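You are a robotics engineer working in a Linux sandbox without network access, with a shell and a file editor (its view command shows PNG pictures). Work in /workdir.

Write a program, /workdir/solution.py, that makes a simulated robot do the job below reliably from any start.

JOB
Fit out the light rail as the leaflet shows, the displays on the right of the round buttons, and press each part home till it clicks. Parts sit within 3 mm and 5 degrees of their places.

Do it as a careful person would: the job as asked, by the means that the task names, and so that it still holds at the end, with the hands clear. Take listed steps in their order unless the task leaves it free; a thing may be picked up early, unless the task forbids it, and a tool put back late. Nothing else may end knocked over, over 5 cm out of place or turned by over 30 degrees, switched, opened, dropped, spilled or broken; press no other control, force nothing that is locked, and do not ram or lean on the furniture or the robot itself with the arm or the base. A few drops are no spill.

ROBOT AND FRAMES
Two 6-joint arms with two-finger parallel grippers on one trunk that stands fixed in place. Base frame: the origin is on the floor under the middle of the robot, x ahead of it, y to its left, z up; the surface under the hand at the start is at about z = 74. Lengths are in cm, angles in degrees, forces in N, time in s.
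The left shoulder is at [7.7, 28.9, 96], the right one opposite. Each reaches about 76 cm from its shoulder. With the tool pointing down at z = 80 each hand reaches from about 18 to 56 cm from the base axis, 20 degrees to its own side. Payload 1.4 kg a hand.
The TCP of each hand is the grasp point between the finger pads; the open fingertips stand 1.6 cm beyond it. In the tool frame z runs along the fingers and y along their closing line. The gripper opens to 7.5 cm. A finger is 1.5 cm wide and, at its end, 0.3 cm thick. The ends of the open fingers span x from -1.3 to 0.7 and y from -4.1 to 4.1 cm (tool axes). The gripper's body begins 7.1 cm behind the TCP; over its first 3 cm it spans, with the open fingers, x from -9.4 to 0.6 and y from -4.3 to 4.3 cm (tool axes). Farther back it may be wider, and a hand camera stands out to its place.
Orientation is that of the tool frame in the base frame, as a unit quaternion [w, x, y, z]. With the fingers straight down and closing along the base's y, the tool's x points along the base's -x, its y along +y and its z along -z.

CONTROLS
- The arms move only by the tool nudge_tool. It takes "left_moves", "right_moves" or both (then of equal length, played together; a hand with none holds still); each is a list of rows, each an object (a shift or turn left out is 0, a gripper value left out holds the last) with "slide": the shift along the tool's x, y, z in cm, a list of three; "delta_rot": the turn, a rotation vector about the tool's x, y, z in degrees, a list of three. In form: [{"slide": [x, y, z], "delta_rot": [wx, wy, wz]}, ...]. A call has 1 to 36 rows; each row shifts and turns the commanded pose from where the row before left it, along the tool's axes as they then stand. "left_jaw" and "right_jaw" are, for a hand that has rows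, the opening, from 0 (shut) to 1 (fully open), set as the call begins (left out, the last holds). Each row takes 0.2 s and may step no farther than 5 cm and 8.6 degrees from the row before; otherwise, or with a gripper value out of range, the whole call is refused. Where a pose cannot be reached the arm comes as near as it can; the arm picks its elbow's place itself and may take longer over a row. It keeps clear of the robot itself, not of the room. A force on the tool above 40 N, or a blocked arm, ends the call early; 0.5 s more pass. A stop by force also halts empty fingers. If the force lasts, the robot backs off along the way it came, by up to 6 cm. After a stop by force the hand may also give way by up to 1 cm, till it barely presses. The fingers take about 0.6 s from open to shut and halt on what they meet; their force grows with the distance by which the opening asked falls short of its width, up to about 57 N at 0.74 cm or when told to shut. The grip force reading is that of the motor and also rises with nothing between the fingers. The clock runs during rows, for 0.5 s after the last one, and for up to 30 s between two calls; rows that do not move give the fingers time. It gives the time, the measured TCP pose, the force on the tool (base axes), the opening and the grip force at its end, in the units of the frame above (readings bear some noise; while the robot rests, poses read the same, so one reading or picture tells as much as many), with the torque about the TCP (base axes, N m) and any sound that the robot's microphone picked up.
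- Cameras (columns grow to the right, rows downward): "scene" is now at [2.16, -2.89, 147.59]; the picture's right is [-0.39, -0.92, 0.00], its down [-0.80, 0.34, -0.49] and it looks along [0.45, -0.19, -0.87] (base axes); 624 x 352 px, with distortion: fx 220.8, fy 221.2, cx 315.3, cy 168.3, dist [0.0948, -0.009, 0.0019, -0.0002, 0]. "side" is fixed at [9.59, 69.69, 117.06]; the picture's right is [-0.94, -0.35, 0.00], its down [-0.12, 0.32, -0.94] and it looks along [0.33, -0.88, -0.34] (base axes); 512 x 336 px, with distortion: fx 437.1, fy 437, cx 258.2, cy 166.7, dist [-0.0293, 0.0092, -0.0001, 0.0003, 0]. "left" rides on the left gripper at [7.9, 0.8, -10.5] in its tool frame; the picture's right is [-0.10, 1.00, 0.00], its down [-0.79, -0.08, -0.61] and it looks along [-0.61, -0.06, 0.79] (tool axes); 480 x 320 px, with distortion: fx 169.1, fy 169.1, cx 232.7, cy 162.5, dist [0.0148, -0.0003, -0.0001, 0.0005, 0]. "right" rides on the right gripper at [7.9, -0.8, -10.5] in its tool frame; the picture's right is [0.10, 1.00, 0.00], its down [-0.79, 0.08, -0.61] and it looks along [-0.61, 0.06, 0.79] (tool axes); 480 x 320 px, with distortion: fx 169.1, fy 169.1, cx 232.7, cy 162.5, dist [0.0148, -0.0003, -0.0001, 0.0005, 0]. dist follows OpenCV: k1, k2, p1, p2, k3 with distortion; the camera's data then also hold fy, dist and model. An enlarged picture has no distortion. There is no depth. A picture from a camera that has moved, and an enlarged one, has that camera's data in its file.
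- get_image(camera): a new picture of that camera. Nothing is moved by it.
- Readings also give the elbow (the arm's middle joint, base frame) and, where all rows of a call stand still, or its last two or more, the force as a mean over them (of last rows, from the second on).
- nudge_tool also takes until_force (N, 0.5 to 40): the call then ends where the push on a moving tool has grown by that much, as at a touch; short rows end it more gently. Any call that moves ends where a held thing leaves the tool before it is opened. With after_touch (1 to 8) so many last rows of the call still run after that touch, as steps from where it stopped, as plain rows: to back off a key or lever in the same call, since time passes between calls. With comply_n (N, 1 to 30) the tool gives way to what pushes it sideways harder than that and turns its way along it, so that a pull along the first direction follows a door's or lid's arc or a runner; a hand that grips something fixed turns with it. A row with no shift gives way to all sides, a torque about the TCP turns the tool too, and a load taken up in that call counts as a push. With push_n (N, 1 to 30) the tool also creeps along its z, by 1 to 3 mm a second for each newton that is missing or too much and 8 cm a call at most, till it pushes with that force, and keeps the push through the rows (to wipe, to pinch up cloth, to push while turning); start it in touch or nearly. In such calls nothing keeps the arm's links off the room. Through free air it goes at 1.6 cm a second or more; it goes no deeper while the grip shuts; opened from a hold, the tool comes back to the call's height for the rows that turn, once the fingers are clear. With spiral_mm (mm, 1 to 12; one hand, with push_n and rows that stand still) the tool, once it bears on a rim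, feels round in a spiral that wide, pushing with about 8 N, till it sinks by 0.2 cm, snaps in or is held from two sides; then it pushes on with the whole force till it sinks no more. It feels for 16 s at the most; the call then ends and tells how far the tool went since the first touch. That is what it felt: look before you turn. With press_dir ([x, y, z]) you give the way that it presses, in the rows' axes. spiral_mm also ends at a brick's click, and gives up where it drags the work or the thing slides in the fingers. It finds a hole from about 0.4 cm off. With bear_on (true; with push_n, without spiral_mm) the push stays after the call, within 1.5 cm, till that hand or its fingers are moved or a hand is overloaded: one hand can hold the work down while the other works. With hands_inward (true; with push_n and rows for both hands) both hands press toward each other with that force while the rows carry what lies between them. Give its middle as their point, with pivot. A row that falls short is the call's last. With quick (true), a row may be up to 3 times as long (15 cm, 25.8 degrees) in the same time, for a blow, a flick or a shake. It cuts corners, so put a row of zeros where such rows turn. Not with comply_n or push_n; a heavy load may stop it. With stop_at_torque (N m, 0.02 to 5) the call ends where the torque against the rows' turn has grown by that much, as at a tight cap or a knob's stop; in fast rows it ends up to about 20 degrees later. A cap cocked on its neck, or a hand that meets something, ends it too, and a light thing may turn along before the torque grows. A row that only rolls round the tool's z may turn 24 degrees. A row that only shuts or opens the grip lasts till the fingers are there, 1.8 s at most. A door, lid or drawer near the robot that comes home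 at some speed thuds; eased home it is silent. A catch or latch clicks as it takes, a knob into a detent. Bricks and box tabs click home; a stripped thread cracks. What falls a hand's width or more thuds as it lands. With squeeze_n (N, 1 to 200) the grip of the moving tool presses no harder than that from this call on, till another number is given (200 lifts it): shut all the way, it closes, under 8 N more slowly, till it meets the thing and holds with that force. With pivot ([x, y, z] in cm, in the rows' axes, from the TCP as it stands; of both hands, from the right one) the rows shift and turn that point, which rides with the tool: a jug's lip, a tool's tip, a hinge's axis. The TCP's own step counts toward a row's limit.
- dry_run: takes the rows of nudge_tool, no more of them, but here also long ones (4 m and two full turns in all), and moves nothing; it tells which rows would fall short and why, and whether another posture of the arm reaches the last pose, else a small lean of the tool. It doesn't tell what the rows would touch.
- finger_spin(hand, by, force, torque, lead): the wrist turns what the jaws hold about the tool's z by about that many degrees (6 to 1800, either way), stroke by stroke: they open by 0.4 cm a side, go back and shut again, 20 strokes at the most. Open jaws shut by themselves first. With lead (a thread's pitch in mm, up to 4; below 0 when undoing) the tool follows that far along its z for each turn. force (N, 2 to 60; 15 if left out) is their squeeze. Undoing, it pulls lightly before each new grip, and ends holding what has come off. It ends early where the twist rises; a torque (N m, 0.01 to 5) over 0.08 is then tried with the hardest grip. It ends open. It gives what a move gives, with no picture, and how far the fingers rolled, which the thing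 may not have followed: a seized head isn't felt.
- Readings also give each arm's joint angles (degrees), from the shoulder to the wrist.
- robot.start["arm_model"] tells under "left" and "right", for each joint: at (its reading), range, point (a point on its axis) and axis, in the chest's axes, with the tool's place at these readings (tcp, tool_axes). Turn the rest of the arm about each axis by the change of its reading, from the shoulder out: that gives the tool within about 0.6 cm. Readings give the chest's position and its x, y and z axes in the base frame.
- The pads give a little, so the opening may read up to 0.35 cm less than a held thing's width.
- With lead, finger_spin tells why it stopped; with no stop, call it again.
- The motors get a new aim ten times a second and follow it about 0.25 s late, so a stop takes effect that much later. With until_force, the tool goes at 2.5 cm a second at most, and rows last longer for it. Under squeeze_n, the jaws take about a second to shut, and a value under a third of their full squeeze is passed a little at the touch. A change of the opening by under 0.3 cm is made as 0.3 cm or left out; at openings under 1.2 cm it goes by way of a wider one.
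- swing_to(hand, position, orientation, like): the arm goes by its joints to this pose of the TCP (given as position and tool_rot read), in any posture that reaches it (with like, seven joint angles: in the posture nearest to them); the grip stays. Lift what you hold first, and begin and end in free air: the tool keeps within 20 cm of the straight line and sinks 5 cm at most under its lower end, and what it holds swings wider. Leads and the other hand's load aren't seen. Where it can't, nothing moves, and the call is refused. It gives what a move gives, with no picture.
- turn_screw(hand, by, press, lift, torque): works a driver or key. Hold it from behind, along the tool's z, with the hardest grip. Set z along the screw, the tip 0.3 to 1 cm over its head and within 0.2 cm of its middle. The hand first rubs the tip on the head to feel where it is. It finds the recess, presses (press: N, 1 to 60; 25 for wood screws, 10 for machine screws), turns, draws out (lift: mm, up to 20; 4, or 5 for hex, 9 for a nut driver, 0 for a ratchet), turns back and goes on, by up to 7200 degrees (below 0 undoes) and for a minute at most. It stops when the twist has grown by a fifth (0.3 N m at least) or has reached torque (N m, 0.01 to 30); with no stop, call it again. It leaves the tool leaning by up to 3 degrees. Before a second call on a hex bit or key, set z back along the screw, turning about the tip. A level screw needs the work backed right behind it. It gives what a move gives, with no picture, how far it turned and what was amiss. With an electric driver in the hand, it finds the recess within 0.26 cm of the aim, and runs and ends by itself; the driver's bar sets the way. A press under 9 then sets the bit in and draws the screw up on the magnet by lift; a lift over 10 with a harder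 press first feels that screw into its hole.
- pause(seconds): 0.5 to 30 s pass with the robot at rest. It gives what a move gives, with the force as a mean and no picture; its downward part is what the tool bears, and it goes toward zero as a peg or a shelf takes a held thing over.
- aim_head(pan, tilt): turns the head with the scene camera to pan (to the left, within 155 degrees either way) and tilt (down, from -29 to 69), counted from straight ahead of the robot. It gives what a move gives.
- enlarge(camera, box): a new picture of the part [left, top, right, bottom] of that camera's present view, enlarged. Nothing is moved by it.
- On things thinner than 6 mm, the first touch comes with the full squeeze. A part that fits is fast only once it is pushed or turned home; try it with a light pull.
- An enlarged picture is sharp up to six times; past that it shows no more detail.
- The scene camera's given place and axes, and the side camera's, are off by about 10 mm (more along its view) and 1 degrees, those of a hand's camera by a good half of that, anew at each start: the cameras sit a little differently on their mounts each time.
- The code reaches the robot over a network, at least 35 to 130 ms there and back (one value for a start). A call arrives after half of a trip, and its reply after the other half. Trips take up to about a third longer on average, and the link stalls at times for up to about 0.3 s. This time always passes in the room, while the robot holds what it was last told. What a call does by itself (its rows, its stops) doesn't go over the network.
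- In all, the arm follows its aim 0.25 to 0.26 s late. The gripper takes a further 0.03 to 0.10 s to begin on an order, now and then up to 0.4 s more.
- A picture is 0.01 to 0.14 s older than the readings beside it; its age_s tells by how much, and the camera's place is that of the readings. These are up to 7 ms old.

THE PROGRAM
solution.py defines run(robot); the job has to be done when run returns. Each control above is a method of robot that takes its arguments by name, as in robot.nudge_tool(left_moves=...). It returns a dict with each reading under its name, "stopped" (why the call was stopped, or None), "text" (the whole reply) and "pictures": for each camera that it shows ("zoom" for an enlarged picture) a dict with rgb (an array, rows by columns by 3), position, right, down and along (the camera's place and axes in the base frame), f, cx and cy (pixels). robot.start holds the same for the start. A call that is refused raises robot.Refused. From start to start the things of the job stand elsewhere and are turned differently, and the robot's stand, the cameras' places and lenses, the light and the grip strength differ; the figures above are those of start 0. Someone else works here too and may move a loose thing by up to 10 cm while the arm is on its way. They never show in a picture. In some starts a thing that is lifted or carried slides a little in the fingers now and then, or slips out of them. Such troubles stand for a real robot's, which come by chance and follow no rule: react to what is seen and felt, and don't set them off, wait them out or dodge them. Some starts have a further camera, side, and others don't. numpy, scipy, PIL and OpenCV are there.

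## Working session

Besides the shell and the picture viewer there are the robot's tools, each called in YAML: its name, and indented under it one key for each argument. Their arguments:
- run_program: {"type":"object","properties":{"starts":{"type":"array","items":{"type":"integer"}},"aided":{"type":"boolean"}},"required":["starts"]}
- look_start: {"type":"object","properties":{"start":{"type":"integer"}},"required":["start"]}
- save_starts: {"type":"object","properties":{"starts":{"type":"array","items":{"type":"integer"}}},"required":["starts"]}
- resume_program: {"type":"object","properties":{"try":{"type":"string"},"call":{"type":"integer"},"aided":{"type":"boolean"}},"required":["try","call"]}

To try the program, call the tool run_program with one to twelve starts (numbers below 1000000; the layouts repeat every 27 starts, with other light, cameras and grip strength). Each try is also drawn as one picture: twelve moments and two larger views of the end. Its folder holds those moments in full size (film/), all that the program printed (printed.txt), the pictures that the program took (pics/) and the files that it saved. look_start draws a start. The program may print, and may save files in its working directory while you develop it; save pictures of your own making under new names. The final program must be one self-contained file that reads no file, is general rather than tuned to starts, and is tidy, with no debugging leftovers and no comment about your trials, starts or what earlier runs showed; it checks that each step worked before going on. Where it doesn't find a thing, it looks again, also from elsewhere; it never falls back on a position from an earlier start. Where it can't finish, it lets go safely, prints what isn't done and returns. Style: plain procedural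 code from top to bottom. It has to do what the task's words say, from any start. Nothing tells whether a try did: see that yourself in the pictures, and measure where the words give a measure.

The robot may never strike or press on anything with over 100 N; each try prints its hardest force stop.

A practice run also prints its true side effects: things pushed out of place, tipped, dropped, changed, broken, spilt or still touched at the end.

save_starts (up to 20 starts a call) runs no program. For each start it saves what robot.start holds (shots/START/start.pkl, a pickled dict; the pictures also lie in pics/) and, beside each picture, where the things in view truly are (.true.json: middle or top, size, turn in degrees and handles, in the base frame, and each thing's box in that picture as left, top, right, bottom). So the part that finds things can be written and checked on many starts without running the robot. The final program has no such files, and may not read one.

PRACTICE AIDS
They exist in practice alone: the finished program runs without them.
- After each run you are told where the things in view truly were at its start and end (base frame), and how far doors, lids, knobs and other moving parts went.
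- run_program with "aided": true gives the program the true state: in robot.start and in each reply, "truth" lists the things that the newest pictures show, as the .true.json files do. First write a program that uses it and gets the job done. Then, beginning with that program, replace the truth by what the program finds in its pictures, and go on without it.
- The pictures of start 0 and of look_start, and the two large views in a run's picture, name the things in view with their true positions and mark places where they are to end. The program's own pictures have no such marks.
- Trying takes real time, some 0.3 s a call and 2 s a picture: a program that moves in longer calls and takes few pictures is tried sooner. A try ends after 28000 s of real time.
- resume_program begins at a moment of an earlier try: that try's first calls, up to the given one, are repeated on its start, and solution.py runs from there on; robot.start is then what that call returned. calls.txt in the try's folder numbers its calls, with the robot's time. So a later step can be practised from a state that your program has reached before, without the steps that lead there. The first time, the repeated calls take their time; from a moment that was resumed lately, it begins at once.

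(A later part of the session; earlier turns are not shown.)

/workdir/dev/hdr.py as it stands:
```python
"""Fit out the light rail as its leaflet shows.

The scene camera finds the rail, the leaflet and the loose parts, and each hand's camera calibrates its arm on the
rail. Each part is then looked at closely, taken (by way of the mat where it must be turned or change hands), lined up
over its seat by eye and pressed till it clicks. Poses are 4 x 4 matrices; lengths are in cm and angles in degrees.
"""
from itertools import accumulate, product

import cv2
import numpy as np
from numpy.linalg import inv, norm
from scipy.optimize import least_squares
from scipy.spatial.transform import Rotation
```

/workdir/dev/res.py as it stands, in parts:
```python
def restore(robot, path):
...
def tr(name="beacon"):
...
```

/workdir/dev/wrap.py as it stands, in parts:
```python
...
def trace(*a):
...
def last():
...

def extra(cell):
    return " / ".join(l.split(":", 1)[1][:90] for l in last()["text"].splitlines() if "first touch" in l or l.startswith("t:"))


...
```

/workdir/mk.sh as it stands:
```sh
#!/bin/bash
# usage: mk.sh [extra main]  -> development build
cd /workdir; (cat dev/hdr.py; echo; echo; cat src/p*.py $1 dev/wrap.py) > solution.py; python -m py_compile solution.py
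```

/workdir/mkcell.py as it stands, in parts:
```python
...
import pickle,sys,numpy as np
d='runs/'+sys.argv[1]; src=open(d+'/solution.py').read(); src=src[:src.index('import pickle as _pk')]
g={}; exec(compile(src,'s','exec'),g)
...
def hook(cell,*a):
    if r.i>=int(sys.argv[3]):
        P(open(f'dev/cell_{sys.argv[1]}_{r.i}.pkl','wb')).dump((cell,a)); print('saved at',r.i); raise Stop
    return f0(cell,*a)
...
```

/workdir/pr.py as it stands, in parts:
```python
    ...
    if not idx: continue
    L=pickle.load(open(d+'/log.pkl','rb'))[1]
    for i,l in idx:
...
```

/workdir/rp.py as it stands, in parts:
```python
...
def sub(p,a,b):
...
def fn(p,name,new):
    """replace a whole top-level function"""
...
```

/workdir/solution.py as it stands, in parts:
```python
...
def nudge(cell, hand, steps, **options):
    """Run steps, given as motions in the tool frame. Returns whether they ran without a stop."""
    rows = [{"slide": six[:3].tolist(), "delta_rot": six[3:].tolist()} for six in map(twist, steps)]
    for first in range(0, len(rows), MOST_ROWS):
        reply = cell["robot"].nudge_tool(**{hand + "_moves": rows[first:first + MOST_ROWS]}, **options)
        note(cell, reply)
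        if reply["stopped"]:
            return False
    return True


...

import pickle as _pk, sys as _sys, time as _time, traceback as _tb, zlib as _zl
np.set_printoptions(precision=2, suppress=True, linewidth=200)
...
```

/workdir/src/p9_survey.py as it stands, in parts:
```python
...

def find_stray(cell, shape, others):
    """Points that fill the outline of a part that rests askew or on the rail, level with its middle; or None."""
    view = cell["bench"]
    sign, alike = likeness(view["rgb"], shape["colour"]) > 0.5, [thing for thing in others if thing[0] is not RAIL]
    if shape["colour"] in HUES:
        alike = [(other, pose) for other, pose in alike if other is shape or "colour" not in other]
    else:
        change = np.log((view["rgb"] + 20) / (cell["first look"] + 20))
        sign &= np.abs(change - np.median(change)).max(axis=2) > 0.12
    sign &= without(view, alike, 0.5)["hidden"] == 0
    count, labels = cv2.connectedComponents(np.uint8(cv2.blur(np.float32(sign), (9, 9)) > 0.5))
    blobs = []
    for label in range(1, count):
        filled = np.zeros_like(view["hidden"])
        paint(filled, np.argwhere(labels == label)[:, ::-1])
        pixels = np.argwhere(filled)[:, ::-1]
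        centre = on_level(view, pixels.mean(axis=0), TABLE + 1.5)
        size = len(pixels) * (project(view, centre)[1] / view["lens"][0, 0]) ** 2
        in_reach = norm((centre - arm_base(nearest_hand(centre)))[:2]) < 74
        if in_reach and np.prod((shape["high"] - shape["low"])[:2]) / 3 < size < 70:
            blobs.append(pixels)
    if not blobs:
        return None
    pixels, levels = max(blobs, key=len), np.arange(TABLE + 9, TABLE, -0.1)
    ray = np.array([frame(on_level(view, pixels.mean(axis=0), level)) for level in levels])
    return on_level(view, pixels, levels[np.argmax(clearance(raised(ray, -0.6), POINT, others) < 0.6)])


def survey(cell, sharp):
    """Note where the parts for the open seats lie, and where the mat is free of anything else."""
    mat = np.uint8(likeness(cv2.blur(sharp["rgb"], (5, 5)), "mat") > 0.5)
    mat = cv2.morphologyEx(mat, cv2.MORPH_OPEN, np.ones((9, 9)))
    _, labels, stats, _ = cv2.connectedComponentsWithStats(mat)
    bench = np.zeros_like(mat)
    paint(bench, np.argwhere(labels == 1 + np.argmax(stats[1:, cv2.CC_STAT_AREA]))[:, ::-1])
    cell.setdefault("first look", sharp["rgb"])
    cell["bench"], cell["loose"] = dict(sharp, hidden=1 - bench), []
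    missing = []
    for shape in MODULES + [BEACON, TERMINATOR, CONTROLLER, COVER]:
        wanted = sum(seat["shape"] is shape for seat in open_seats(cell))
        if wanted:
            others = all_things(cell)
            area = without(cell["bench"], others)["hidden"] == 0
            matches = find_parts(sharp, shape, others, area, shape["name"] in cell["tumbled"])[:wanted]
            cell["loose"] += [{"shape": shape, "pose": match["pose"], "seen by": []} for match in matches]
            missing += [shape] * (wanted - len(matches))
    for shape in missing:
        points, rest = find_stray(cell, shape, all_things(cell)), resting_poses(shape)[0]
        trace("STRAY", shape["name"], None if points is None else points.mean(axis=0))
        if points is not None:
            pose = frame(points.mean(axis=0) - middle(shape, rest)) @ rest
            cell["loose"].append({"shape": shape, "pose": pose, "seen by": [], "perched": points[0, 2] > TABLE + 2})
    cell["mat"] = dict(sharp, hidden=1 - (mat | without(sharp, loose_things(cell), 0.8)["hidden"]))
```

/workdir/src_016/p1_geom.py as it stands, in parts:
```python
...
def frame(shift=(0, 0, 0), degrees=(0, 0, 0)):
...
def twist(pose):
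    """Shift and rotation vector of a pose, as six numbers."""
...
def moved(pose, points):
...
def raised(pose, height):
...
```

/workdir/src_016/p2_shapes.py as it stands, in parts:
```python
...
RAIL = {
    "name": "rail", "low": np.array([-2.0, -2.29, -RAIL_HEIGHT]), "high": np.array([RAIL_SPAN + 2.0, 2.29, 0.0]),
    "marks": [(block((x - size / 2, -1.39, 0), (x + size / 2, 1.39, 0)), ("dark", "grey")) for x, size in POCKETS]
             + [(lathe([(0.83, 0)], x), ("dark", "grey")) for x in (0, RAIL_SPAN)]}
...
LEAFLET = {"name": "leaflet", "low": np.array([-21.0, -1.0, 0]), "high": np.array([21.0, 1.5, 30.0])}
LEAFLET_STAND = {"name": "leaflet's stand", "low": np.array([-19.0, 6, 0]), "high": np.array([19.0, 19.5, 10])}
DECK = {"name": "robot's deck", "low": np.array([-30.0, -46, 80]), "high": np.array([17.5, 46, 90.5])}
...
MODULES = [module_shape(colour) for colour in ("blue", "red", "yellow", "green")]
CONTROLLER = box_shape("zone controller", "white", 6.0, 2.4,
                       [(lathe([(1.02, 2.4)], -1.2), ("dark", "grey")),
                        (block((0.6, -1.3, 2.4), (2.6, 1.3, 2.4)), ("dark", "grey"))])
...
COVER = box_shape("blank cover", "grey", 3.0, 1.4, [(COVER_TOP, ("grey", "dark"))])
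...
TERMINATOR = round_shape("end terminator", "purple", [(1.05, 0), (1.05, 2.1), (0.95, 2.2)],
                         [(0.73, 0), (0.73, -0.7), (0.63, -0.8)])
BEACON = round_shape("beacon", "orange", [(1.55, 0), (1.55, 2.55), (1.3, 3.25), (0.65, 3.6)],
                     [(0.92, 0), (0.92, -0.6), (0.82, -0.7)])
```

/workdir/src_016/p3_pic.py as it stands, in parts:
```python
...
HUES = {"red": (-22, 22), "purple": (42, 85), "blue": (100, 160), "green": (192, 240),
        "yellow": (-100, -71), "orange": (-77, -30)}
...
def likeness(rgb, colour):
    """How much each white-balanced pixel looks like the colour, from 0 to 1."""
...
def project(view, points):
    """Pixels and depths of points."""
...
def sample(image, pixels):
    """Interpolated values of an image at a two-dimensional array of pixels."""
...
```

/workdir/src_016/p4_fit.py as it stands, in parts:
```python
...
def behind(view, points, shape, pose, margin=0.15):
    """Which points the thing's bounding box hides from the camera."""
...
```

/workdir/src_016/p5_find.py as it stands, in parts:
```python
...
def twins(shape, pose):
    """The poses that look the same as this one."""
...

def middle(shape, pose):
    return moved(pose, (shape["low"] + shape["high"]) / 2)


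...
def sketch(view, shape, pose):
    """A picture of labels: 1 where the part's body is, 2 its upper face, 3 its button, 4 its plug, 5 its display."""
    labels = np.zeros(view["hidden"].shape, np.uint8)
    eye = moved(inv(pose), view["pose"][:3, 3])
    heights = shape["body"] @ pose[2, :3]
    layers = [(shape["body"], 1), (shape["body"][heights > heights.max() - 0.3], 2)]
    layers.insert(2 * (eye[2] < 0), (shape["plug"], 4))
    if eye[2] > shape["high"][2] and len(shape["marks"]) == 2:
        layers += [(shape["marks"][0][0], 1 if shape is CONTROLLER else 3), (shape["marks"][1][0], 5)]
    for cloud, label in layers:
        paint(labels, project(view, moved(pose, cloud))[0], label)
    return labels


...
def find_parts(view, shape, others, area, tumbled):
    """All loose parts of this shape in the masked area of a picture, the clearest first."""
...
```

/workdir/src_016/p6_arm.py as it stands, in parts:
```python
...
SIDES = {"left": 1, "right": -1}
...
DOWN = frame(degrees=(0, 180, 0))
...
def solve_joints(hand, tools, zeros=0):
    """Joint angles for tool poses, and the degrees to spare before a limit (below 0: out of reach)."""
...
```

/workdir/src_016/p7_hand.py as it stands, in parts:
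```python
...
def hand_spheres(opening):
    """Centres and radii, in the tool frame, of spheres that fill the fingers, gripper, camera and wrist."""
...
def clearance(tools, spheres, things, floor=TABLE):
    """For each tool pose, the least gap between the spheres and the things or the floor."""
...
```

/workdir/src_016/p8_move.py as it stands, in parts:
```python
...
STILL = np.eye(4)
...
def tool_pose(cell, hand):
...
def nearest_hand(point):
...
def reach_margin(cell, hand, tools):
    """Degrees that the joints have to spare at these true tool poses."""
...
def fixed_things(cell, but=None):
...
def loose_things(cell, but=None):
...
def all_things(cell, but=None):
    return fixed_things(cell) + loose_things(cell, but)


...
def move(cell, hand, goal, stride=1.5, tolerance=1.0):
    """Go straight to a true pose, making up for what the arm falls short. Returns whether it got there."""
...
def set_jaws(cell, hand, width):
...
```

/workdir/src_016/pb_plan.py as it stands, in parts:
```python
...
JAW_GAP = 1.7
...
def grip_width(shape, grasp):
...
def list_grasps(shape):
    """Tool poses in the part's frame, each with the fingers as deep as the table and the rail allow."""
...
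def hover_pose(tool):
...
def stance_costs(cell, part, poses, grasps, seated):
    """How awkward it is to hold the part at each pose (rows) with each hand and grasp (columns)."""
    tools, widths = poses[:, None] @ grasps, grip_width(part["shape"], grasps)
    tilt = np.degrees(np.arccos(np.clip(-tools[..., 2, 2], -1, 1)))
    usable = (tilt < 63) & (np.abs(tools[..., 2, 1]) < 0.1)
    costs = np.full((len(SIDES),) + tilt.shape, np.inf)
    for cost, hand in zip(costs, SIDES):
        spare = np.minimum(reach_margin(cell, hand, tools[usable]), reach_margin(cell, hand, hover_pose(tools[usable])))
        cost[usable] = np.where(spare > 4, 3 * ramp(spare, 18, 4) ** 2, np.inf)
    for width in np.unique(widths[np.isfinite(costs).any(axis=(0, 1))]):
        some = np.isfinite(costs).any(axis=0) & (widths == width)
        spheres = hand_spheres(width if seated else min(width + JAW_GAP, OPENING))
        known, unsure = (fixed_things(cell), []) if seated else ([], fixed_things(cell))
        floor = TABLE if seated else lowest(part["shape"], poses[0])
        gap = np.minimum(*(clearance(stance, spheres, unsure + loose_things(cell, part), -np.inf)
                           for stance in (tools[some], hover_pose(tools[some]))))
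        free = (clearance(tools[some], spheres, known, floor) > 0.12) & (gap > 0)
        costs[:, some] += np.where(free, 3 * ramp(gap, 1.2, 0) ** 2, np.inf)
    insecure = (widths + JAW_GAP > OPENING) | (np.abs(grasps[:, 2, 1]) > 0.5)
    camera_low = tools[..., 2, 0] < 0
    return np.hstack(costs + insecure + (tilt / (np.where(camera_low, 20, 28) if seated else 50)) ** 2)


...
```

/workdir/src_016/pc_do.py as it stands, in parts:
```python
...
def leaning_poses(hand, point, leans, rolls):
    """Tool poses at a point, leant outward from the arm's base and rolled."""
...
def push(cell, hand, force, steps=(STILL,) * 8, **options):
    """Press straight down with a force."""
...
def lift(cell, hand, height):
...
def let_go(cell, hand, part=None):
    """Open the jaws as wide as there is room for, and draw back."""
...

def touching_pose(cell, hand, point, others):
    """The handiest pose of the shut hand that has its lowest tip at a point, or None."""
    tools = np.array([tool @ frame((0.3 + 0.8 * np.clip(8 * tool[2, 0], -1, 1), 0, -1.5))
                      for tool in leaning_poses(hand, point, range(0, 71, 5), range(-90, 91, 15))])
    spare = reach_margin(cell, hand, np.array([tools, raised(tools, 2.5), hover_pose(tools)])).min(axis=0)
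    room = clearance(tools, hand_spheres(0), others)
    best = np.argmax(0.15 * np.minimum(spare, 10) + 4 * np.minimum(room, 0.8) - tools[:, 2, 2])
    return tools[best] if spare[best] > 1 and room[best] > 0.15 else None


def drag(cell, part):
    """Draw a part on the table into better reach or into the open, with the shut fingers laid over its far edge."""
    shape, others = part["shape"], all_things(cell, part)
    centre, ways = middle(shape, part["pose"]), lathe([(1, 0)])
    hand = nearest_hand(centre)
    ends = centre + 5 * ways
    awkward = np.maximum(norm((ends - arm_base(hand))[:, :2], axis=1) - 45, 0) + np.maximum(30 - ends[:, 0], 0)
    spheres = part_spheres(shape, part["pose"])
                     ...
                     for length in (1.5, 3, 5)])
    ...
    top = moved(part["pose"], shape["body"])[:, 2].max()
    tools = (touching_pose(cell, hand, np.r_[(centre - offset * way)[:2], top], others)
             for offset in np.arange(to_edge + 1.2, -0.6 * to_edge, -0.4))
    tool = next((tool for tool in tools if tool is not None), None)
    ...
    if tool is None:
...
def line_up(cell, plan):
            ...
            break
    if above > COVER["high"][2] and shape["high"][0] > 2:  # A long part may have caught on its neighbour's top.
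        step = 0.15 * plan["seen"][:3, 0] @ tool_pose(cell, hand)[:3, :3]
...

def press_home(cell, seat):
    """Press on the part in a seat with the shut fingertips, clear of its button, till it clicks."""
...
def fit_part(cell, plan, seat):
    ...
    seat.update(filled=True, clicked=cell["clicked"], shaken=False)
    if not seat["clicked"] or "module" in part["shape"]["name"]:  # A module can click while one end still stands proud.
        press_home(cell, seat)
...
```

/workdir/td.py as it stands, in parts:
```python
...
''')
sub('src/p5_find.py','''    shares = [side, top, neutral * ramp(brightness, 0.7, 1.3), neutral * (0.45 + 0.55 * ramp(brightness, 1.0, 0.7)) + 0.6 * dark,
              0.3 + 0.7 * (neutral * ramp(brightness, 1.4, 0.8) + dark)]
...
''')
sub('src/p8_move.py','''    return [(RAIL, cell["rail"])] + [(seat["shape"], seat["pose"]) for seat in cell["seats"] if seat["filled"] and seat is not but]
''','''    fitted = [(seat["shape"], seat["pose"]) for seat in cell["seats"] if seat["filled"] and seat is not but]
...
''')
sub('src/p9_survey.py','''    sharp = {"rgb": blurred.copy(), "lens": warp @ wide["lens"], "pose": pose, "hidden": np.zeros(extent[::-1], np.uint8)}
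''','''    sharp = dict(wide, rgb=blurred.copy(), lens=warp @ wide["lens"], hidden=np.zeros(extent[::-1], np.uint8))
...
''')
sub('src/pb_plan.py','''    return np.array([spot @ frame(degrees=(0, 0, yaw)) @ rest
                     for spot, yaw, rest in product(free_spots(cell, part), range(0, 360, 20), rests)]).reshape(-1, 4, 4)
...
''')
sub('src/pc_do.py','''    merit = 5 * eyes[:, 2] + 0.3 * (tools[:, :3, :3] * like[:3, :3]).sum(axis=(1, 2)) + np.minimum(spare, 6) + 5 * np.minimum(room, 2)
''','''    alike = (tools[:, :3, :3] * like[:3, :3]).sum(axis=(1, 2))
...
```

```bash
cd /workdir && cp -r src src_018 && python - <<'E'
from rp import *
fn('src/pc_do.py','touching_pose','''
def touching_pose(cell, hand, point, others):
    """The handiest pose of the shut hand that has its lowest tip at a point, or None; and its merit."""
    tools = np.array([tool @ frame((0.3 + 0.8 * np.clip(8 * tool[2, 0], -1, 1), 0, -1.5))
                      for tool in leaning_poses(hand, point, range(0, 71, 5), range(-90, 91, 15))])
    spare = reach_margin(cell, hand, np.array([tools, raised(tools, 2.5), hover_pose(tools)])).min(axis=0)
    room = clearance(tools, hand_spheres(0), others)
    merit = (0.15 * np.minimum(spare, 10) + 4 * np.minimum(room, 0.8) - tools[:, 2, 2]) * (spare > 1) * (room > 0.15)
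    return (tools[np.argmax(merit)] if merit.any() else None), merit.max()
''')
sub('src/pc_do.py','''top], others)
             for offset''','''top], others)[0]
             for offset''')
fn('src/pc_do.py','press_home','''
def bear_down(cell, hand):
    """Touch lightly, then press harder by steps till it clicks, undoing the arm's sideways give as it grows."""
    push(cell, hand, 3, [STILL] * 12)
    touch = tool_pose(cell, hand)
    for force in (10, 16, 22, 26, 30):
        tool = tool_pose(cell, hand)
        back = (touch - tool)[:2, 3] @ tool[:2, :3]
        if norm(back) > 0.5:
            break
        push(cell, hand, force, [frame(back)] + [STILL] * 7)
        trace("  pressed", force, twist(inv(touch) @ tool_pose(cell, hand)), np.array(last()[hand + "_wrist_force"]) @ tool[:3, :3], tr())
        if cell["clicked"] and force > 20:
            break
    push(cell, hand, 3, [STILL] * 4)


def press_home(cell, seat):
    """Press on the part in a seat with the shut fingertips, clear of its button, till it clicks."""
    point = moved(seat["pose"], (1.0 if is_long(seat["shape"]) else 0, 0, seat["shape"]["high"][2]))
    options = {hand: touching_pose(cell, hand, point, fixed_things(cell, seat) + cell["obstacles"]) for hand in SIDES}
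    hand = max(SIDES, key=lambda side: options[side][1] + 0.001 * (side == nearest_hand(point)))
    tool = None if options[hand][0] is None else come_over(cell, hand, options[hand][0], 0)
    if tool is None:
        return
    cell["clicked"], seat["shaken"] = seat["clicked"] and not seat["shaken"], False
    for _ in range(2):
        if move(cell, hand, raised(tool, 1.2), tolerance=0.25):
            bear_down(cell, hand)
        lift(cell, hand, 3.5)
        if cell["clicked"]:
            break
    seat["clicked"] |= cell["clicked"]
''')
sub('src/pc_do.py','''"module" in part["shape"]["name"]:  # A module can''','''is_long(part["shape"]):  # A long part can''')
sub('src/pc_do.py','''shape["high"][0] > 2:''','''is_long(shape):''')
sub('src/p5_find.py','''len(shape["marks"]) == 2:''','''is_long(shape):''')
sub('src/p5_find.py','''def middle(shape''','''def is_long(shape):
    """Whether it is a module or the controller."""
    return shape["high"][0] > 2


def middle(shape''')
s=open('dev/res.py').read(); i=s.index('def tr('); open('dev/res.py','w').write(s[:i]); 
sub('dev/wrap.py','def extra(cell)',s[i:]+'\n\ndef extra(cell)')
E
cat > dev/x2.py <<'E'


def run(robot):
    global come_over
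    cell, (seat,) = restore(robot, "/workdir/dev/CELL.pkl")
    co = come_over
    for off in OFFS:
        trace("OFF", off)
        come_over = lambda *a: co(*a) @ frame(off)
        press_home(cell, seat)
        if seat["clicked"]: break
E
(cat dev/res.py; sed 's/CELL/cell_018_start132_902/; s/OFFS/[(0.6,0.6,0),(0.3,0.3,0),(0,0,0)]/' dev/x2.py) > /tmp/x.py; ./mk.sh /tmp/x.py
```

```text
(no output)
```

resume_program:
  try: "018_start132"
  call: 902
  aided: true

```text
start 132: the program ran to its end; ended at 1674 s after 68 calls; force stops 0; side effects: none; picture: runs/021_start132/film.png
truly, at the start (base frame, cm): end terminator middle [53.1, 3.5, 75.0], turned -110.0 degrees; zone controller middle [55.9, -9.7, 75.6], turned -68.0 degrees; light module middle [67.0, -51.6, 75.3], turned -47.0 degrees; blank cover middle [58.0, -59.7, 75.1], turned -140.0 degrees; light module middle [36.4, 10.1, 75.3], turned -85.0 degrees; blank cover middle [52.7, -33.4, 75.1], turned 149.0 degrees; light module middle [40.0, -31.4, 75.3], turned -8.0 degrees; blank cover middle [65.9, -22.8, 75.1], turned 54.0 degrees; light module middle [53.2, -19.5, 75.3], turned -73.0 degrees; end terminator middle [53.4, 17.6, 75.0], turned 156.0 degrees; beacon middle [37.9, -11.0, 75.5], turned 153.0 degrees
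truly, at the end (base frame, cm): end terminator middle [48.0, 5.4, 77.1], turned 68.0 degrees; zone controller middle [48.0, 0.8, 77.2], turned -90.0 degrees; light module middle [48.0, -5.7, 76.9], turned -90.0 degrees; blank cover middle [48.0, -20.6, 76.7], turned -90.0 degrees; light module middle [48.0, -15.6, 76.9], turned -90.0 degrees; blank cover middle [48.0, -10.7, 76.7], turned -89.0 degrees; light module middle [48.0, -25.5, 76.9], turned -91.0 degrees; blank cover middle [48.0, -30.5, 76.7], turned 90.0 degrees; light module middle [48.0, -35.5, 76.9], turned -90.0 degrees; end terminator middle [48.0, -40.4, 77.1], turned -133.0 degrees; beacon middle [40.3, 6.0, 75.6], turned 69.0 degrees; leaflet middle [82.1, -16.0, 87.3], turned -92.0 degrees
```

```bash
cd /workdir && sed 's/  */ /g' runs/021_start132/out.txt | cut -c1-170; (cat dev/res.py; sed 's/CELL/cell_018_start126_642/; s/OFFS/[(0.3,0.3,0),(0,0,0)]/' dev/x2.py) > /tmp/x.py; ./mk.sh /tmp/x.py
```

```text
[1] OFF (0.6, 0.6, 0)
[6] rail [-0.08 -0.09 -0.03 -0.52 0.25 -0.14] 0.85 546
[9] pressed 10 [ 0.03 0.15 0.2 -0.55 0.35 0.04] [-1.05 -1.74 -9. ] [([48.2, 1.9, 80.4], 5)]
[10] pressed 16 [ 0.11 0.12 0.3 -1.12 0.71 0.03] [ -2. -0.03 -16.21] [([48.2, 2.0, 80.4], 5)]
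[11] pressed 22 [ 0.07 0.06 0.45 -1.37 1.22 0.17] [ -3.38 -1.42 -22.15] [([48.2, 1.9, 80.4], 5)]
[12] pressed 26 [ 0.1 -0.12 0.65 -1.32 1.61 0.45] [ -3.81 -0.89 -25.68] [([48.2, 2.0, 80.4], 6)]
[13] pressed 30 [ 0.29 -0.05 4. -1.6 1.84 0.73] [ -0.7 1.88 -17.13] [([46.5, 3.1, 80.3], 90)]
[18] pressed 10 [ 0.18 -0.16 3.01 -0.07 0.1 -0.15] [-0.69 1.37 -6.91] [([40.3, 6.0, 75.6], 90)]
[19] pressed 16 [ 0.18 -0.23 3.21 -0.16 1.06 0.18] [ -3.1 0.99 -17.39] [([40.3, 6.0, 75.6], 90)]
[20] pressed 22 [ 0.15 -0.3 3.34 -0.31 1.62 0.22] [ -2.98 -0.18 -23.38] [([40.3, 6.0, 75.6], 90)]
[21] pressed 26 [ 0.14 -0.31 3.41 -0.16 2.09 0.19] [ -2.83 -2.48 -26.05] [([40.3, 6.0, 75.6], 90)]
[22] pressed 30 [ 0.12 -0.47 3.77 0.05 2.71 0.12] [ -1.71 -5.24 -29.79] [([40.3, 6.0, 75.6], 90)]
[24] OFF (0.3, 0.3, 0)
[28] rail [-0.1 -0.15 -0.04 -0.54 0.27 -0.13] 0.80 514
[31] pressed 10 [ 0.2 -0.14 2.72 -0.07 0.1 -0.15] [-1.67 -1.14 -7.52] [([40.3, 6.0, 75.6], 90)]
[32] pressed 16 [ 0.16 -0.23 2.91 -0.26 1.01 0.07] [ -3.33 -3.77 -16.08] [([40.3, 6.0, 75.6], 90)]
[33] pressed 22 [ 0.16 -0.26 3.03 -0.36 1.73 0.12] [ -4.02 -2.13 -22.74] [([40.3, 6.0, 75.6], 90)]
[34] pressed 26 [ 0.13 -0.28 3.12 -0.21 2.2 0.09] [ -5.23 -2.96 -26.43] [([40.3, 6.0, 75.6], 90)]
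[35] pressed 30 [ 0.15 -0.43 3.42 0.15 2.77 0.01] [ -3.63 -4.08 -29.22] [([40.3, 6.0, 75.6], 90)]
[40] pressed 10 [ 0.13 -0.07 3.06 -0.01 -0.01 -0. ] [-0.78 -0.7 -4.17] [([40.3, 6.0, 75.6], 90)]
[41] pressed 16 [ 0.12 -0.17 3.31 -0.31 0.61 0.05] [ -2.49 0.91 -15.87] [([40.3, 6.0, 75.6], 90)]
[42] pressed 22 [ 0.13 -0.22 3.46 -0.56 1.11 0.19] [ -4.68 -1.93 -21.9 ] [([40.3, 6.0, 75.6], 90)]
[43] pressed 26 [ 0.15 -0.31 3.54 -0.51 1.52 0.22] [ -5.07 -1.5 -25.64] [([40.3, 6.0, 75.6], 90)]
[44] pressed 30 [ 0.15 -0.54 3.91 -0.1 2.25 0.15] [ -5.08 -2.46 -28.28] [([40.3, 6.0, 75.6], 90)]
[46] OFF (0, 0, 0)
[50] rail [ 0.01 0.07 -0.06 -0.56 0.27 0.09] 0.79 524
[53] pressed 10 [ 0.17 -0.12 2.91 -0.01 -0. -0.1 ] [-1.54 -0.57 -8.77] [([40.3, 6.0, 75.6], 90)]
[54] pressed 16 [ 0.15 -0.18 3.06 -0.07 0.86 0.16] [ -4.35 1.27 -16.24] [([40.3, 6.0, 75.6], 90)]
[55] pressed 22 [ 0.08 -0.46 3.84 0.19 1.13 0.06] [ -3.81 -3.38 -22.79] [([40.3, 6.0, 75.6], 90)]
[56] pressed 26 [ 0.09 -0.43 3.9 0.55 1.43 0.07] [ -4.5 -2.05 -25.71] [([40.3, 6.0, 75.6], 90)]
[57] pressed 30 [ 0.1 -0.56 4.07 1.16 1.75 -0.04] [ -4.6 -3.64 -28.63] [([40.3, 6.0, 75.6], 90)]
[62] pressed 10 [ 0.12 -0.25 3.36 0.09 0.05 -0. ] [-1.13 0.51 -1.96] [([40.3, 6.0, 75.6], 90)]
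[63] pressed 16 [ 0.16 -0.37 3.89 0.03 0.39 0.18] [ -2.48 0.74 -16.4 ] [([40.3, 6.0, 75.6], 90)]
[64] pressed 22 [ 0.11 -0.42 4.02 0.14 0.96 0.22] [ -2.79 -4.22 -22.02] [([40.3, 6.0, 75.6], 90)]
[65] pressed 26 [ 0.12 -0.41 4.09 0.25 1.52 0.25] [ -3.42 -2.51 -26.91] [([40.3, 6.0, 75.6], 90)]
[66] pressed 30 [ 0.14 -0.65 4.39 0.7 1.88 0.26] [ -3.73 -2.54 -28.96] [([40.3, 6.0, 75.6], 90)]
[68] cpu 1.37
```

resume_program:
  try: "018_start126"
  call: 642
  aided: true

```text
start 126: the program ran to its end; ended at 1109 s after 48 calls; force stops 0; side effects: none; picture: runs/022_start126/film.png
truly, at the start (base frame, cm): end terminator middle [55.2, -0.6, 75.0], turned 19.0 degrees; zone controller middle [54.2, -24.8, 75.6], turned 12.0 degrees; light module middle [61.0, -61.0, 75.3], turned -71.0 degrees; blank cover middle [53.4, -50.3, 75.1], turned -108.0 degrees; light module middle [56.3, 15.3, 75.3], turned -169.0 degrees; blank cover middle [63.0, -39.1, 75.1], turned -150.0 degrees; light module middle [49.4, -59.4, 75.3], turned 26.0 degrees; blank cover middle [42.6, -9.6, 75.1], turned 6.0 degrees; light module middle [43.5, -24.9, 75.3], turned 86.0 degrees; end terminator middle [59.5, -8.2, 75.0], turned 73.0 degrees; beacon middle [41.0, 7.9, 75.5], turned 87.0 degrees
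truly, at the end (base frame, cm): end terminator middle [48.0, -40.4, 77.1], turned -115.0 degrees; zone controller middle [48.0, 0.8, 77.2], turned -90.0 degrees; light module middle [48.0, -5.7, 76.9], turned -90.0 degrees; blank cover middle [48.0, -20.6, 76.7], turned -91.0 degrees; light module middle [48.0, -15.6, 76.9], turned -89.0 degrees; blank cover middle [48.0, -30.5, 76.7], turned 91.0 degrees; light module middle [48.0, -25.5, 76.9], turned -90.0 degrees; blank cover middle [48.0, -10.7, 76.7], turned 89.0 degrees; light module middle [48.0, -35.5, 76.9], turned -89.0 degrees; end terminator middle [48.0, 5.5, 77.1], turned -118.0 degrees; beacon middle [41.9, 6.5, 75.6], turned 62.0 degrees; leaflet middle [79.6, -14.3, 87.3], turned -82.0 degrees
```

```bash
cd /workdir && sed 's/  */ /g' runs/022_start126/out.txt | cut -c1-170
```

```text
[1] OFF (0.3, 0.3, 0)
[8] rail [ 0. 0.03 0.05 -0.21 0.24 -0.1 ] 0.86 457
[11] pressed 10 [ 0.02 0.07 0.24 -0.26 0.25 0.02] [-2.44 1.5 -9.92] [([48.2, 2.0, 80.4], 4)]
[12] pressed 16 [ 0.02 0.01 0.32 -0.58 0.59 0.15] [ -1.88 0.87 -16.62] [([48.2, 2.0, 80.4], 4)]
[13] pressed 22 [ 0.05 -0.03 0.47 -0.84 0.84 0.17] [ -3.04 0.6 -22.72] [([48.2, 2.0, 80.4], 5)]
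[14] pressed 26 [ 0.07 -0.12 0.62 -0.64 1.19 0.24] [ -3.73 -1.79 -25.54] [([48.2, 2.0, 80.4], 5)]
[15] pressed 30 [-0.06 0.98 4.12 -3.33 0.62 0.85] [ -0.63 2.63 -12.81] [([47.4, 2.1, 80.3], 113)]
[20] pressed 10 [ 0.02 -0.04 3.13 -0.26 -0.01 -0.05] [ 0.08 -2.87 -4.56] [([46.1, 3.3, 80.3], 90)]
[21] pressed 16 [ 0.1 -0.14 3.35 -0.79 0.74 0. ] [ -1.74 1.4 -17.55] [([46.1, 3.3, 80.3], 90)]
[22] pressed 22 [ 0.12 -0.18 3.46 -1.26 1.4 -0.11] [ -3.98 0.06 -22.06] [([46.0, 3.3, 80.3], 90)]
[23] pressed 26 [ 0.12 -0.25 3.59 -1.43 1.96 0.03] [ -3.56 -2.02 -26.87] [([46.0, 3.3, 80.3], 90)]
[24] pressed 30 [ 0.15 -0.53 3.97 -0.98 2.32 0.09] [ -2.81 -1.04 -28.81] [([46.0, 3.3, 80.3], 90)]
[26] OFF (0, 0, 0)
[30] rail [-0.06 0.01 -0.02 -0.47 0.33 -0.15] 0.79 424
[33] pressed 10 [ 0.06 -0.12 3.28 -0.01 0.01 -0.16] [-0.8 -0.29 -0.33] [([41.9, 6.5, 75.6], 90)]
[34] pressed 16 [ 0.09 -0.25 3.61 -0.33 0.61 -0.01] [ -2.51 0.34 -17.13] [([41.9, 6.5, 75.6], 90)]
[35] pressed 22 [ 0.08 -0.3 3.73 -0.18 1.07 0.06] [ -3.45 0.07 -23.03] [([41.9, 6.5, 75.6], 90)]
[36] pressed 26 [ 0.1 -0.32 3.81 -0.25 1.42 0.19] [ -2.59 -2.56 -24.28] [([41.9, 6.5, 75.6], 90)]
[37] pressed 30 [ 0.05 -0.45 4.16 0.09 1.99 0.21] [ -3.95 -3.85 -29.67] [([41.9, 6.5, 75.6], 90)]
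[42] pressed 10 [ 0.03 -0.13 3.36 -0. 0.01 -0.16] [ 0.59 0.09 -1.2 ] [([41.9, 6.5, 75.6], 90)]
[43] pressed 16 [ 0.09 -0.41 4.12 0.03 0.42 -0.13] [ -0.59 -1.17 -17.17] [([41.9, 6.5, 75.6], 90)]
[44] pressed 22 [ 0.09 -0.46 4.25 0.27 0.93 0.05] [ -1.81 -5.44 -23.58] [([41.9, 6.5, 75.6], 90)]
[45] pressed 26 [ 0.1 -0.47 4.31 0.41 1.4 -0.08] [ -1.23 -4.01 -27.15] [([41.9, 6.5, 75.6], 90)]
[46] pressed 30 [ 0.09 -0.65 4.64 1.12 1.78 -0.17] [ -1.99 -3.7 -29.36] [([41.9, 6.5, 75.6], 90)]
[48] cpu 1.03
```

```bash
cd /workdir && python - <<'E'
from rp import *
fn('src/pc_do.py','bear_down','''
def press_with_tips(cell, seat):
    """Press on a flat top with the shut fingertips, clear of any button."""
    point = moved(seat["pose"], (1.0 if is_long(seat["shape"]) else 0, 0, seat["shape"]["high"][2]))
    options = {hand: touching_pose(cell, hand, point, fixed_things(cell, seat) + cell["obstacles"]) for hand in SIDES}
    hand = max(SIDES, key=lambda side: options[side][1] + 0.001 * (side == nearest_hand(point)))
    tool = None if options[hand][0] is None else come_over(cell, hand, options[hand][0], 0)
    if tool is None:
        return
    if move(cell, hand, raised(tool, 1.2), tolerance=0.25):
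        for force in (20, 30, 30):
            push(cell, hand, force)
            trace("  pressed", force, (tool_pose(cell, hand) - tool)[:3, 3], last()[hand + "_wrist_force"])
            if cell["clicked"]:
                break
    lift(cell, hand, 3.5)


def press_in_grip(cell, seat):
    """Grip a part in its seat from as straight above as can be, and push it down."""
    grasps, poses = list_grasps(seat["shape"]), twins(seat["shape"], seat["pose"])
    costs = stance_costs(cell, seat, poses, grasps, True).reshape(len(poses), len(SIDES), len(grasps))
    twin, side, grasp = np.unravel_index(np.argmin(costs), costs.shape)
    hand = list(SIDES)[side]
    tool = come_over(cell, hand, poses[twin] @ grasps[grasp], grip_width(seat["shape"], grasps[grasp]) + JAW_GAP)
    trace("  regrip", hand, costs.min(), solve_joints(hand, poses[twin] @ grasps[grasp]), twist(grasps[grasp] @ DOWN))
    if tool is None:
        return
    if move(cell, hand, raised(tool, 2), tolerance=0.4) and move(cell, hand, tool, 0.7, 0.15):
        set_jaws(cell, hand, 0)
        trace("  shut", cell[hand]["jaws"], tr())
        for force in (14, 22, 30):
            push(cell, hand, force)
            trace("  gpressed", force, twist(inv(tool) @ tool_pose(cell, hand)), np.array(last()[hand + "_wrist_force"]) @ tool[:3, :3], tr())
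            if cell["clicked"]:
                break
        push(cell, hand, 3, [STILL] * 4)
    let_go(cell, hand, seat)
''')
fn('src/pc_do.py','press_home','''
def press_home(cell, seat):
    """Press the part in a seat till it clicks. Fingertips would slide off the beacon's dome."""
    cell["clicked"], seat["shaken"] = seat["clicked"] and not seat["shaken"], False
    (press_in_grip if seat["shape"] is BEACON else press_with_tips)(cell, seat)
    seat["clicked"] |= cell["clicked"]
''')
sub('src/pb_plan.py','(fixed_things(cell), []) if seated','(fixed_things(cell, part), []) if seated')
sub('src/p8_move.py','return fixed_things(cell) + loose_things(cell, but)','return fixed_things(cell, but) + loose_things(cell, but)')
E
(cat dev/res.py; sed 's/CELL/cell_018_start132_902/; s/OFFS/[(0.4,0.4,0),(0,0,0)]/' dev/x2.py) > /tmp/x.py; ./mk.sh /tmp/x.py
```

```text
(no output)
```

resume_program:
  try: "018_start132"
  call: 902
  aided: true

```text
start 132: the program ran to its end; ended at 1571 s after 16 calls; force stops 0; side effects: none; picture: runs/023_start132/film.png
truly, at the start (base frame, cm): end terminator middle [53.1, 3.5, 75.0], turned -110.0 degrees; zone controller middle [55.9, -9.7, 75.6], turned -68.0 degrees; light module middle [67.0, -51.6, 75.3], turned -47.0 degrees; blank cover middle [58.0, -59.7, 75.1], turned -140.0 degrees; light module middle [36.4, 10.1, 75.3], turned -85.0 degrees; blank cover middle [52.7, -33.4, 75.1], turned 149.0 degrees; light module middle [40.0, -31.4, 75.3], turned -8.0 degrees; blank cover middle [65.9, -22.8, 75.1], turned 54.0 degrees; light module middle [53.2, -19.5, 75.3], turned -73.0 degrees; end terminator middle [53.4, 17.6, 75.0], turned 156.0 degrees; beacon middle [37.9, -11.0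, 75.5], turned 153.0 degrees
truly, at the end (base frame, cm): end terminator middle [48.0, 5.4, 77.1], turned 68.0 degrees; zone controller middle [48.0, 0.8, 77.2], turned -90.0 degrees; light module middle [48.0, -5.7, 76.9], turned -90.0 degrees; blank cover middle [48.0, -20.6, 76.7], turned -90.0 degrees; light module middle [48.0, -15.6, 76.9], turned -90.0 degrees; blank cover middle [48.0, -10.7, 76.7], turned -89.0 degrees; light module middle [48.0, -25.5, 76.9], turned -91.0 degrees; blank cover middle [48.0, -30.5, 76.7], turned 90.0 degrees; light module middle [48.0, -35.5, 76.9], turned -90.0 degrees; end terminator middle [48.0, -40.4, 77.1], turned -133.0 degrees; beacon middle [48.0, 2.0, 80.3], turned 67.0 degrees; leaflet middle [82.1, -16.0, 87.3], turned -92.0 degrees
```

```bash
cd /workdir && sed 's/  */ /g' runs/023_start132/out.txt | cut -c1-190; (cat dev/res.py; sed 's/CELL/cell_018_start126_642/; s/OFFS/[(-0.4,-0.4,0),(0,0,0)]/' dev/x2.py) > /tmp/x.py; ./mk.sh /tmp/x.py
```

```text
[1] OFF (0.4, 0.4, 0)
[6] rail [-0.13 -0.07 -0.05 -0.6 0.1 -0.15] 0.85 436
[6] regrip left 0.16 (array([-43.89, 63.39, 48.59, 67.7 , 9.99, -91.85]), np.float64(16.520501067668704)) [ -0.01 0. 2.41 -15.69 0. 179.32]
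[11] shut 3.00 [([48.1, 1.9, 80.4], 2)]
[12] SOUND snap
[12] gpressed 14 [-0.07 -0.52 0.78 1.19 0.9 -0.29] [ -2.32 -6.59 -15.03] [([48.0, 1.9, 80.3], 0)]
[16] cpu 0.49
```

resume_program:
  try: "018_start126"
  call: 642
  aided: true

```text
start 126: the program ran to its end; ended at 1043 s after 15 calls; force stops 0; side effects: none; picture: runs/024_start126/film.png
truly, at the start (base frame, cm): end terminator middle [55.2, -0.6, 75.0], turned 19.0 degrees; zone controller middle [54.2, -24.8, 75.6], turned 12.0 degrees; light module middle [61.0, -61.0, 75.3], turned -71.0 degrees; blank cover middle [53.4, -50.3, 75.1], turned -108.0 degrees; light module middle [56.3, 15.3, 75.3], turned -169.0 degrees; blank cover middle [63.0, -39.1, 75.1], turned -150.0 degrees; light module middle [49.4, -59.4, 75.3], turned 26.0 degrees; blank cover middle [42.6, -9.6, 75.1], turned 6.0 degrees; light module middle [43.5, -24.9, 75.3], turned 86.0 degrees; end terminator middle [59.5, -8.2, 75.0], turned 73.0 degrees; beacon middle [41.0, 7.9, 75.5], turned 87.0 degrees
truly, at the end (base frame, cm): end terminator middle [48.0, -40.4, 77.1], turned -115.0 degrees; zone controller middle [48.0, 0.8, 77.2], turned -90.0 degrees; light module middle [48.0, -5.7, 76.9], turned -90.0 degrees; blank cover middle [48.0, -20.6, 76.7], turned -91.0 degrees; light module middle [48.0, -15.6, 76.9], turned -89.0 degrees; blank cover middle [48.0, -30.5, 76.7], turned 91.0 degrees; light module middle [48.0, -25.5, 76.9], turned -90.0 degrees; blank cover middle [48.0, -10.7, 76.7], turned 89.0 degrees; light module middle [48.0, -35.5, 76.9], turned -89.0 degrees; end terminator middle [48.0, 5.5, 77.1], turned -118.0 degrees; beacon middle [48.0, 2.0, 80.3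], turned -3.0 degrees; leaflet middle [79.6, -14.3, 87.3], turned -82.0 degrees
```

```bash
cd /workdir && sed 's/  */ /g' runs/024_start126/out.txt | cut -c1-190
```

```text
[1] OFF (-0.4, -0.4, 0)
[7] rail [ 0.06 0.07 0.02 -0.47 -0.26 0.01] 0.93 339
[7] regrip left 0.12 (array([-26.44, 64. , 46.1 , 68.9 , -4.9 , 101.49]), np.float64(13.933042821258823)) [-0.05 0. 2.41 0. 5. 0. ]
[10] shut 2.99 [([48.1, 1.9, 80.4], 1)]
[11] gpressed 14 [ 0.12 0.47 0.35 -1.22 1.22 -0.2 ] [ -1.73 4.17 -12.6 ] [([48.1, 1.9, 80.3], 2)]
[12] SOUND snap
[12] gpressed 22 [ 0.1 0.53 0.59 -1.42 1.67 0.36] [ -2.99 6.17 -21.64] [([48.0, 2.0, 80.3], 1)]
[15] cpu 0.45
```

```bash
cd /workdir && python - <<'E'
import glob,re,collections
S=collections.defaultdict(collections.Counter)
for d in sorted(glob.glob('runs/01[0-8]_*')):
    try: L=open(d+'/out.txt').read().split('\n')
    except: continue
    name=None; seq=[]; pre=False
    for l in L+['[0] END']:
        m=re.match(r'\[(\d+)\] (.*) (left|right) \S+ (True|False)',l)
        if m or 'DONE' in l or 'END' in l:
            if name and any(s!='snap' for s in seq): 
                k=' '.join(seq); S[name.split()[-1]][k]+=1
                if 'snap' not in k: print(d,l[:6],name,k)
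            name=m.group(2) if m else None; seq=[]
        elif 'pressed' in l: seq.append(l.split()[2])
        elif 'snap' in l: seq.append('snap')
for n in S: print(n,dict(S[n]))
E
```

```text
runs/010_start11 [529]  green module 20 30 26 30
runs/012_start1 [250]  blank cover 20 30 30
runs/012_start15 [100]  blank cover 20 30 30
runs/012_start15 [181]  blank cover 20 30 30 20 30 30 20 30 30
runs/013_start22 [404]  blank cover 20 30 30
runs/016_start54 [247]  blank cover 20 30 30
runs/018_start132 [141]  blank cover 20 30 30
runs/018_start132 [934]  beacon 20 30 30
runs/018_start132 [0] EN beacon not
cover {'snap 20': 69, '20 30 30': 5, '20 30 30 20 30 30 20 30 30': 1}
terminator {'snap 20': 48}
module {'snap 20': 64, '20 30 26 30': 1}
controller {'snap 20': 33}
beacon {'snap 20': 31, '20 snap 30': 2, '20 30 30': 1, 'not': 1}
```

```bash
cd /workdir && python - <<'E'
from rp import *
sub('src/pc_do.py','''    hand = list(SIDES)[side]
    tool = come_over(cell, hand, poses[twin] @ grasps[grasp], grip_width(seat["shape"], grasps[grasp]) + JAW_GAP)
''','''    hand, opening = list(SIDES)[side], grip_width(seat["shape"], grasps[grasp]) + JAW_GAP
    tool = come_over(cell, hand, poses[twin] @ grasps[grasp], opening) if np.isfinite(costs.min()) else None
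''')
E
cat > sv.py <<'E'
# replay a dev log with its own source; pickle the cell and view at each survey
import pickle,sys,numpy as np,os
d='runs/'+sys.argv[1]; src=open(d+'/solution.py').read(); src=src[:src.index('import pickle as _pk')]
g={}; exec(compile(src,'s','exec'),g)
class R:
    class Refused(Exception): pass
    def __init__(s,d): s.start,s.L=pickle.load(open(d+'/log.pkl','rb')); s.i=0
    def __getattr__(s,n):
        def f(**k):
            e=s.L[s.i]; assert e[0]==n,(s.i,e[0],n); s.i+=1; return e[2]
        return f
r=R(d); g.update(trace=lambda *a:None,last=lambda:next(e[2] for e in r.L[:r.i][::-1] if e[0]=='nudge_tool'),extra=lambda c:0,tilts=lambda p:0,tr=lambda:0)
f0=g['survey']
class P(pickle.Pickler):
    def persistent_id(s,o):
        if o is r: return 'robot'
        if isinstance(o,dict) and 'low' in o and 'name' in o: return o['name']
def hook(cell,*a):
    P(open(f'/tmp/sv_{sys.argv[1]}_{r.i}.pkl','wb')).dump((cell,a)); print('saved at',r.i)
    if r.i>int(sys.argv[2]): sys.exit()
    return f0(cell,*a)
g['survey']=hook
g['run'](r)
E
OMP_NUM_THREADS=1 python sv.py 018_start132 920; ls *.py | tr '\n' ' '; ls shots | tr '\n' ' '; df -h /tmp /workdir | tail -2
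```

```text
saved at 10
saved at 265
saved at 287
saved at 674
saved at 690
saved at 707
saved at 731
saved at 929
a_.py c1.py cand.py cand2.py ch.py dg.py final_017.py fk.py g1.py g2.py h1.py h2.py h3.py h4.py h5.py h6.py h7.py jj.py k.py ld.py lf.py mkcell.py ml.py mo.py mont.py oi.py ov.py pr.py pv.py rp.py rq.py sc.py sl.py snap0.py solution.py st.py sv.py t1.py t2.py t3.py t4.py t5.py t6.py t7.py t8.py t9.py tb.py td.py tr.py tt.py u1.py u2.py u3.py u4.py u5.py u6.py u6b.py u7.py u8.py u9.py ua.py ub.py uc.py ud.py ue.py uf.py ug.py uh.py ui.py uj.py x1.py x2.py ze.py ze2.py ze3.py 0 1 10 11 12 13 14 15 16 17 18 19 2 20 21 22 23 24 25 26 27 28 29 3 30 31 32 33 34 35 36 37 38 39 4 5 6 7 8 9 /dev/vda        252G   14G   68G  18% /
/dev/vda        252G   14G   68G  18% /
```

```bash
cd /workdir && grep -n "def behind" -A12 src/p4_fit.py src/p3_pic.py | cut -d- -f3- | head -20; python - <<'E'
from rp import *
sub('src/p9_survey.py','''def find_stray(''','''def shows_through(view, shape, pose, things):
    """Whether a part's colour is seen where these things would hide it. Then it lies on them, not behind them."""
    points = (moved(pose, shape["body"][None]) + middle(shape, pose)) / 2
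    hidden = np.any([behind(view, points, *thing, 0) for thing in things], axis=0)
    coloured = likeness(sample(view["rgb"], project(view, points)[0]), shape["colour"]) > 0.5
    trace("  through", shape["name"], hidden.mean(), np.mean(hidden & coloured)) if hidden.any() else None
    return shape["colour"] in HUES and np.mean(hidden & coloured) > 0.25


def find_stray(''')
sub('src/p9_survey.py','''            matches = find_parts(sharp, shape, others, area, shape["name"] in cell["tumbled"])[:wanted]
            cell["loose"] += [{"shape": shape, "pose": match["pose"], "seen by": []} for match in matches]
            missing += [shape] * (wanted - len(matches))
''','''            poses = [match["pose"] for match in find_parts(sharp, shape, others, area, shape["name"] in cell["tumbled"])
                     if not shows_through(sharp, shape, match["pose"], fixed_things(cell))][:wanted]
            cell["loose"] += [{"shape": shape, "pose": pose, "seen by": []} for pose in poses]
            missing += [shape] * (wanted - len(poses))
''')
E
cat > sw.py <<'E'
from ld import *
named={s["name"]: s for s in MODULES + [BEACON, TERMINATOR, CONTROLLER, COVER, RAIL, LEAFLET, LEAFLET_STAND, DECK]}
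class U(pickle.Unpickler):
    def persistent_load(s,k): return None if k=='robot' else named[k]
for f in sorted(glob.glob('/tmp/sv_*.pkl')):
    cell,a=U(open(f,'rb')).load(); print(f); survey(cell,*a)
    print([(p['shape']['name'][:8],middle(p['shape'],p['pose']).round(1).tolist(),p.get('perched')) for p in cell['loose'] if p['shape']['name'] in cell['tumbled']])
E
OMP_NUM_THREADS=1 python sw.py; ./og.sh 018_start132 650 740 150 | grep -v "held\|rail\| off "
```

```text
src/p4_fit.py:40:def behind(view, points, shape, pose, margin=0.15):
    """Which points the thing's bounding box hides from the camera."""
    eye = moved(inv(pose), view["pose"][:3, 3])
    ways = moved(inv(pose), points) - eye + 1e-9
    first, second = (shape["low"] - [margin, margin, 0] - eye) / ways, (shape["high"] + margin - eye) / ways
    enter, leave = np.minimum(first, second).max(axis=-1), np.maximum(first, second).min(axis=-1)
    return (enter < leave) & (enter < 1) & (leave > 0)


def match_edges(view, things, blockers, reach):
    """Points on the things' visible edges, each with normal, matching pixel, strength, light, noise and search span."""
    found = []
    for index, (shape, pose) in enumerate(things):
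/tmp/sv_018_start132_10.pkl
[]
/tmp/sv_018_start132_265.pkl
STRAY blank cover [ 46.916 -28.926  77.5  ]
[('blank co', [46.9, -28.9, 77.5], np.True_)]
/tmp/sv_018_start132_287.pkl
[('blank co', [29.6, -2.4, 75.5], None)]
/tmp/sv_018_start132_674.pkl
[('green mo', [54.0, -13.5, 75.6], None)]
/tmp/sv_018_start132_690.pkl
[('green mo', [54.0, -13.5, 75.6], None)]
/tmp/sv_018_start132_707.pkl
[('green mo', [54.0, -13.5, 75.6], None)]
/tmp/sv_018_start132_731.pkl
  through green module 0.05 0.00
[('green mo', [52.6, -18.7, 76.0], None)]
/tmp/sv_018_start132_929.pkl
  through beacon 0.42 0.40
STRAY beacon [48.12  1.01 79.9 ]
[('beacon', [48.1, 1.0, 79.9], np.True_)]
[650] DONE yellow module
[653] seen [-0.18 0.28 0.18 -0.12 0.22 0.22] 0.71 0.96
[653] green module right 4.52 False [-5, -5] [ 52.96 -21.37] [30. 0.]
[655] check [-0.04 -0.23 0.03 0.02 0.08 -0.45] 0.94
[659] at [-0.15 0.01 0.14 0.04 0.13 0.23] [-3.0, -0.4, 0.5]
[660] shut 6.52
[664] LOST
[674] SURVEY [('green module', [54.0, -13.0, 75.0, -0.0, -0.0, 9.0])]
[682] UNSEEN green module
[690] SURVEY [('green module', [54.0, -13.0, 75.0, -0.0, -0.0, 9.0])]
[699] UNSEEN green module
[707] SURVEY [('green module', [54.0, -13.0, 75.0, -0.0, -0.0, 9.0])]
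[711] pluck [ 53.43 -13.53 75.5 ] [np.float64(4.817979193111336), np.float64(-0.28), np.float64(33.515644295489835)] [ 53.06 -13.68 76.16 10.6 -29.22 
[716] plucked 5.97
[718] lower 6.12 [-2.4, -0.9, -0.4]
[719] lower 3.88 [0.5, 0.0, 3.5]
[720] lower 0.59 [-2.3, -1.4, 4.0]
[731] SURVEY [('green module', [53.0, -18.0, 76.0, 83.0, -40.0, -40.0])]
[734] seen [-0.24 0.51 -0.25 0.09 0.19 -0. ] 0.57 0.92
[734] green module right 11.37 False [-5, -5] [ 53.34 -17.85] [29.45 10.65]
[736] check [-0.06 0. -0.23 -0. 0. -0.08] 0.94
```

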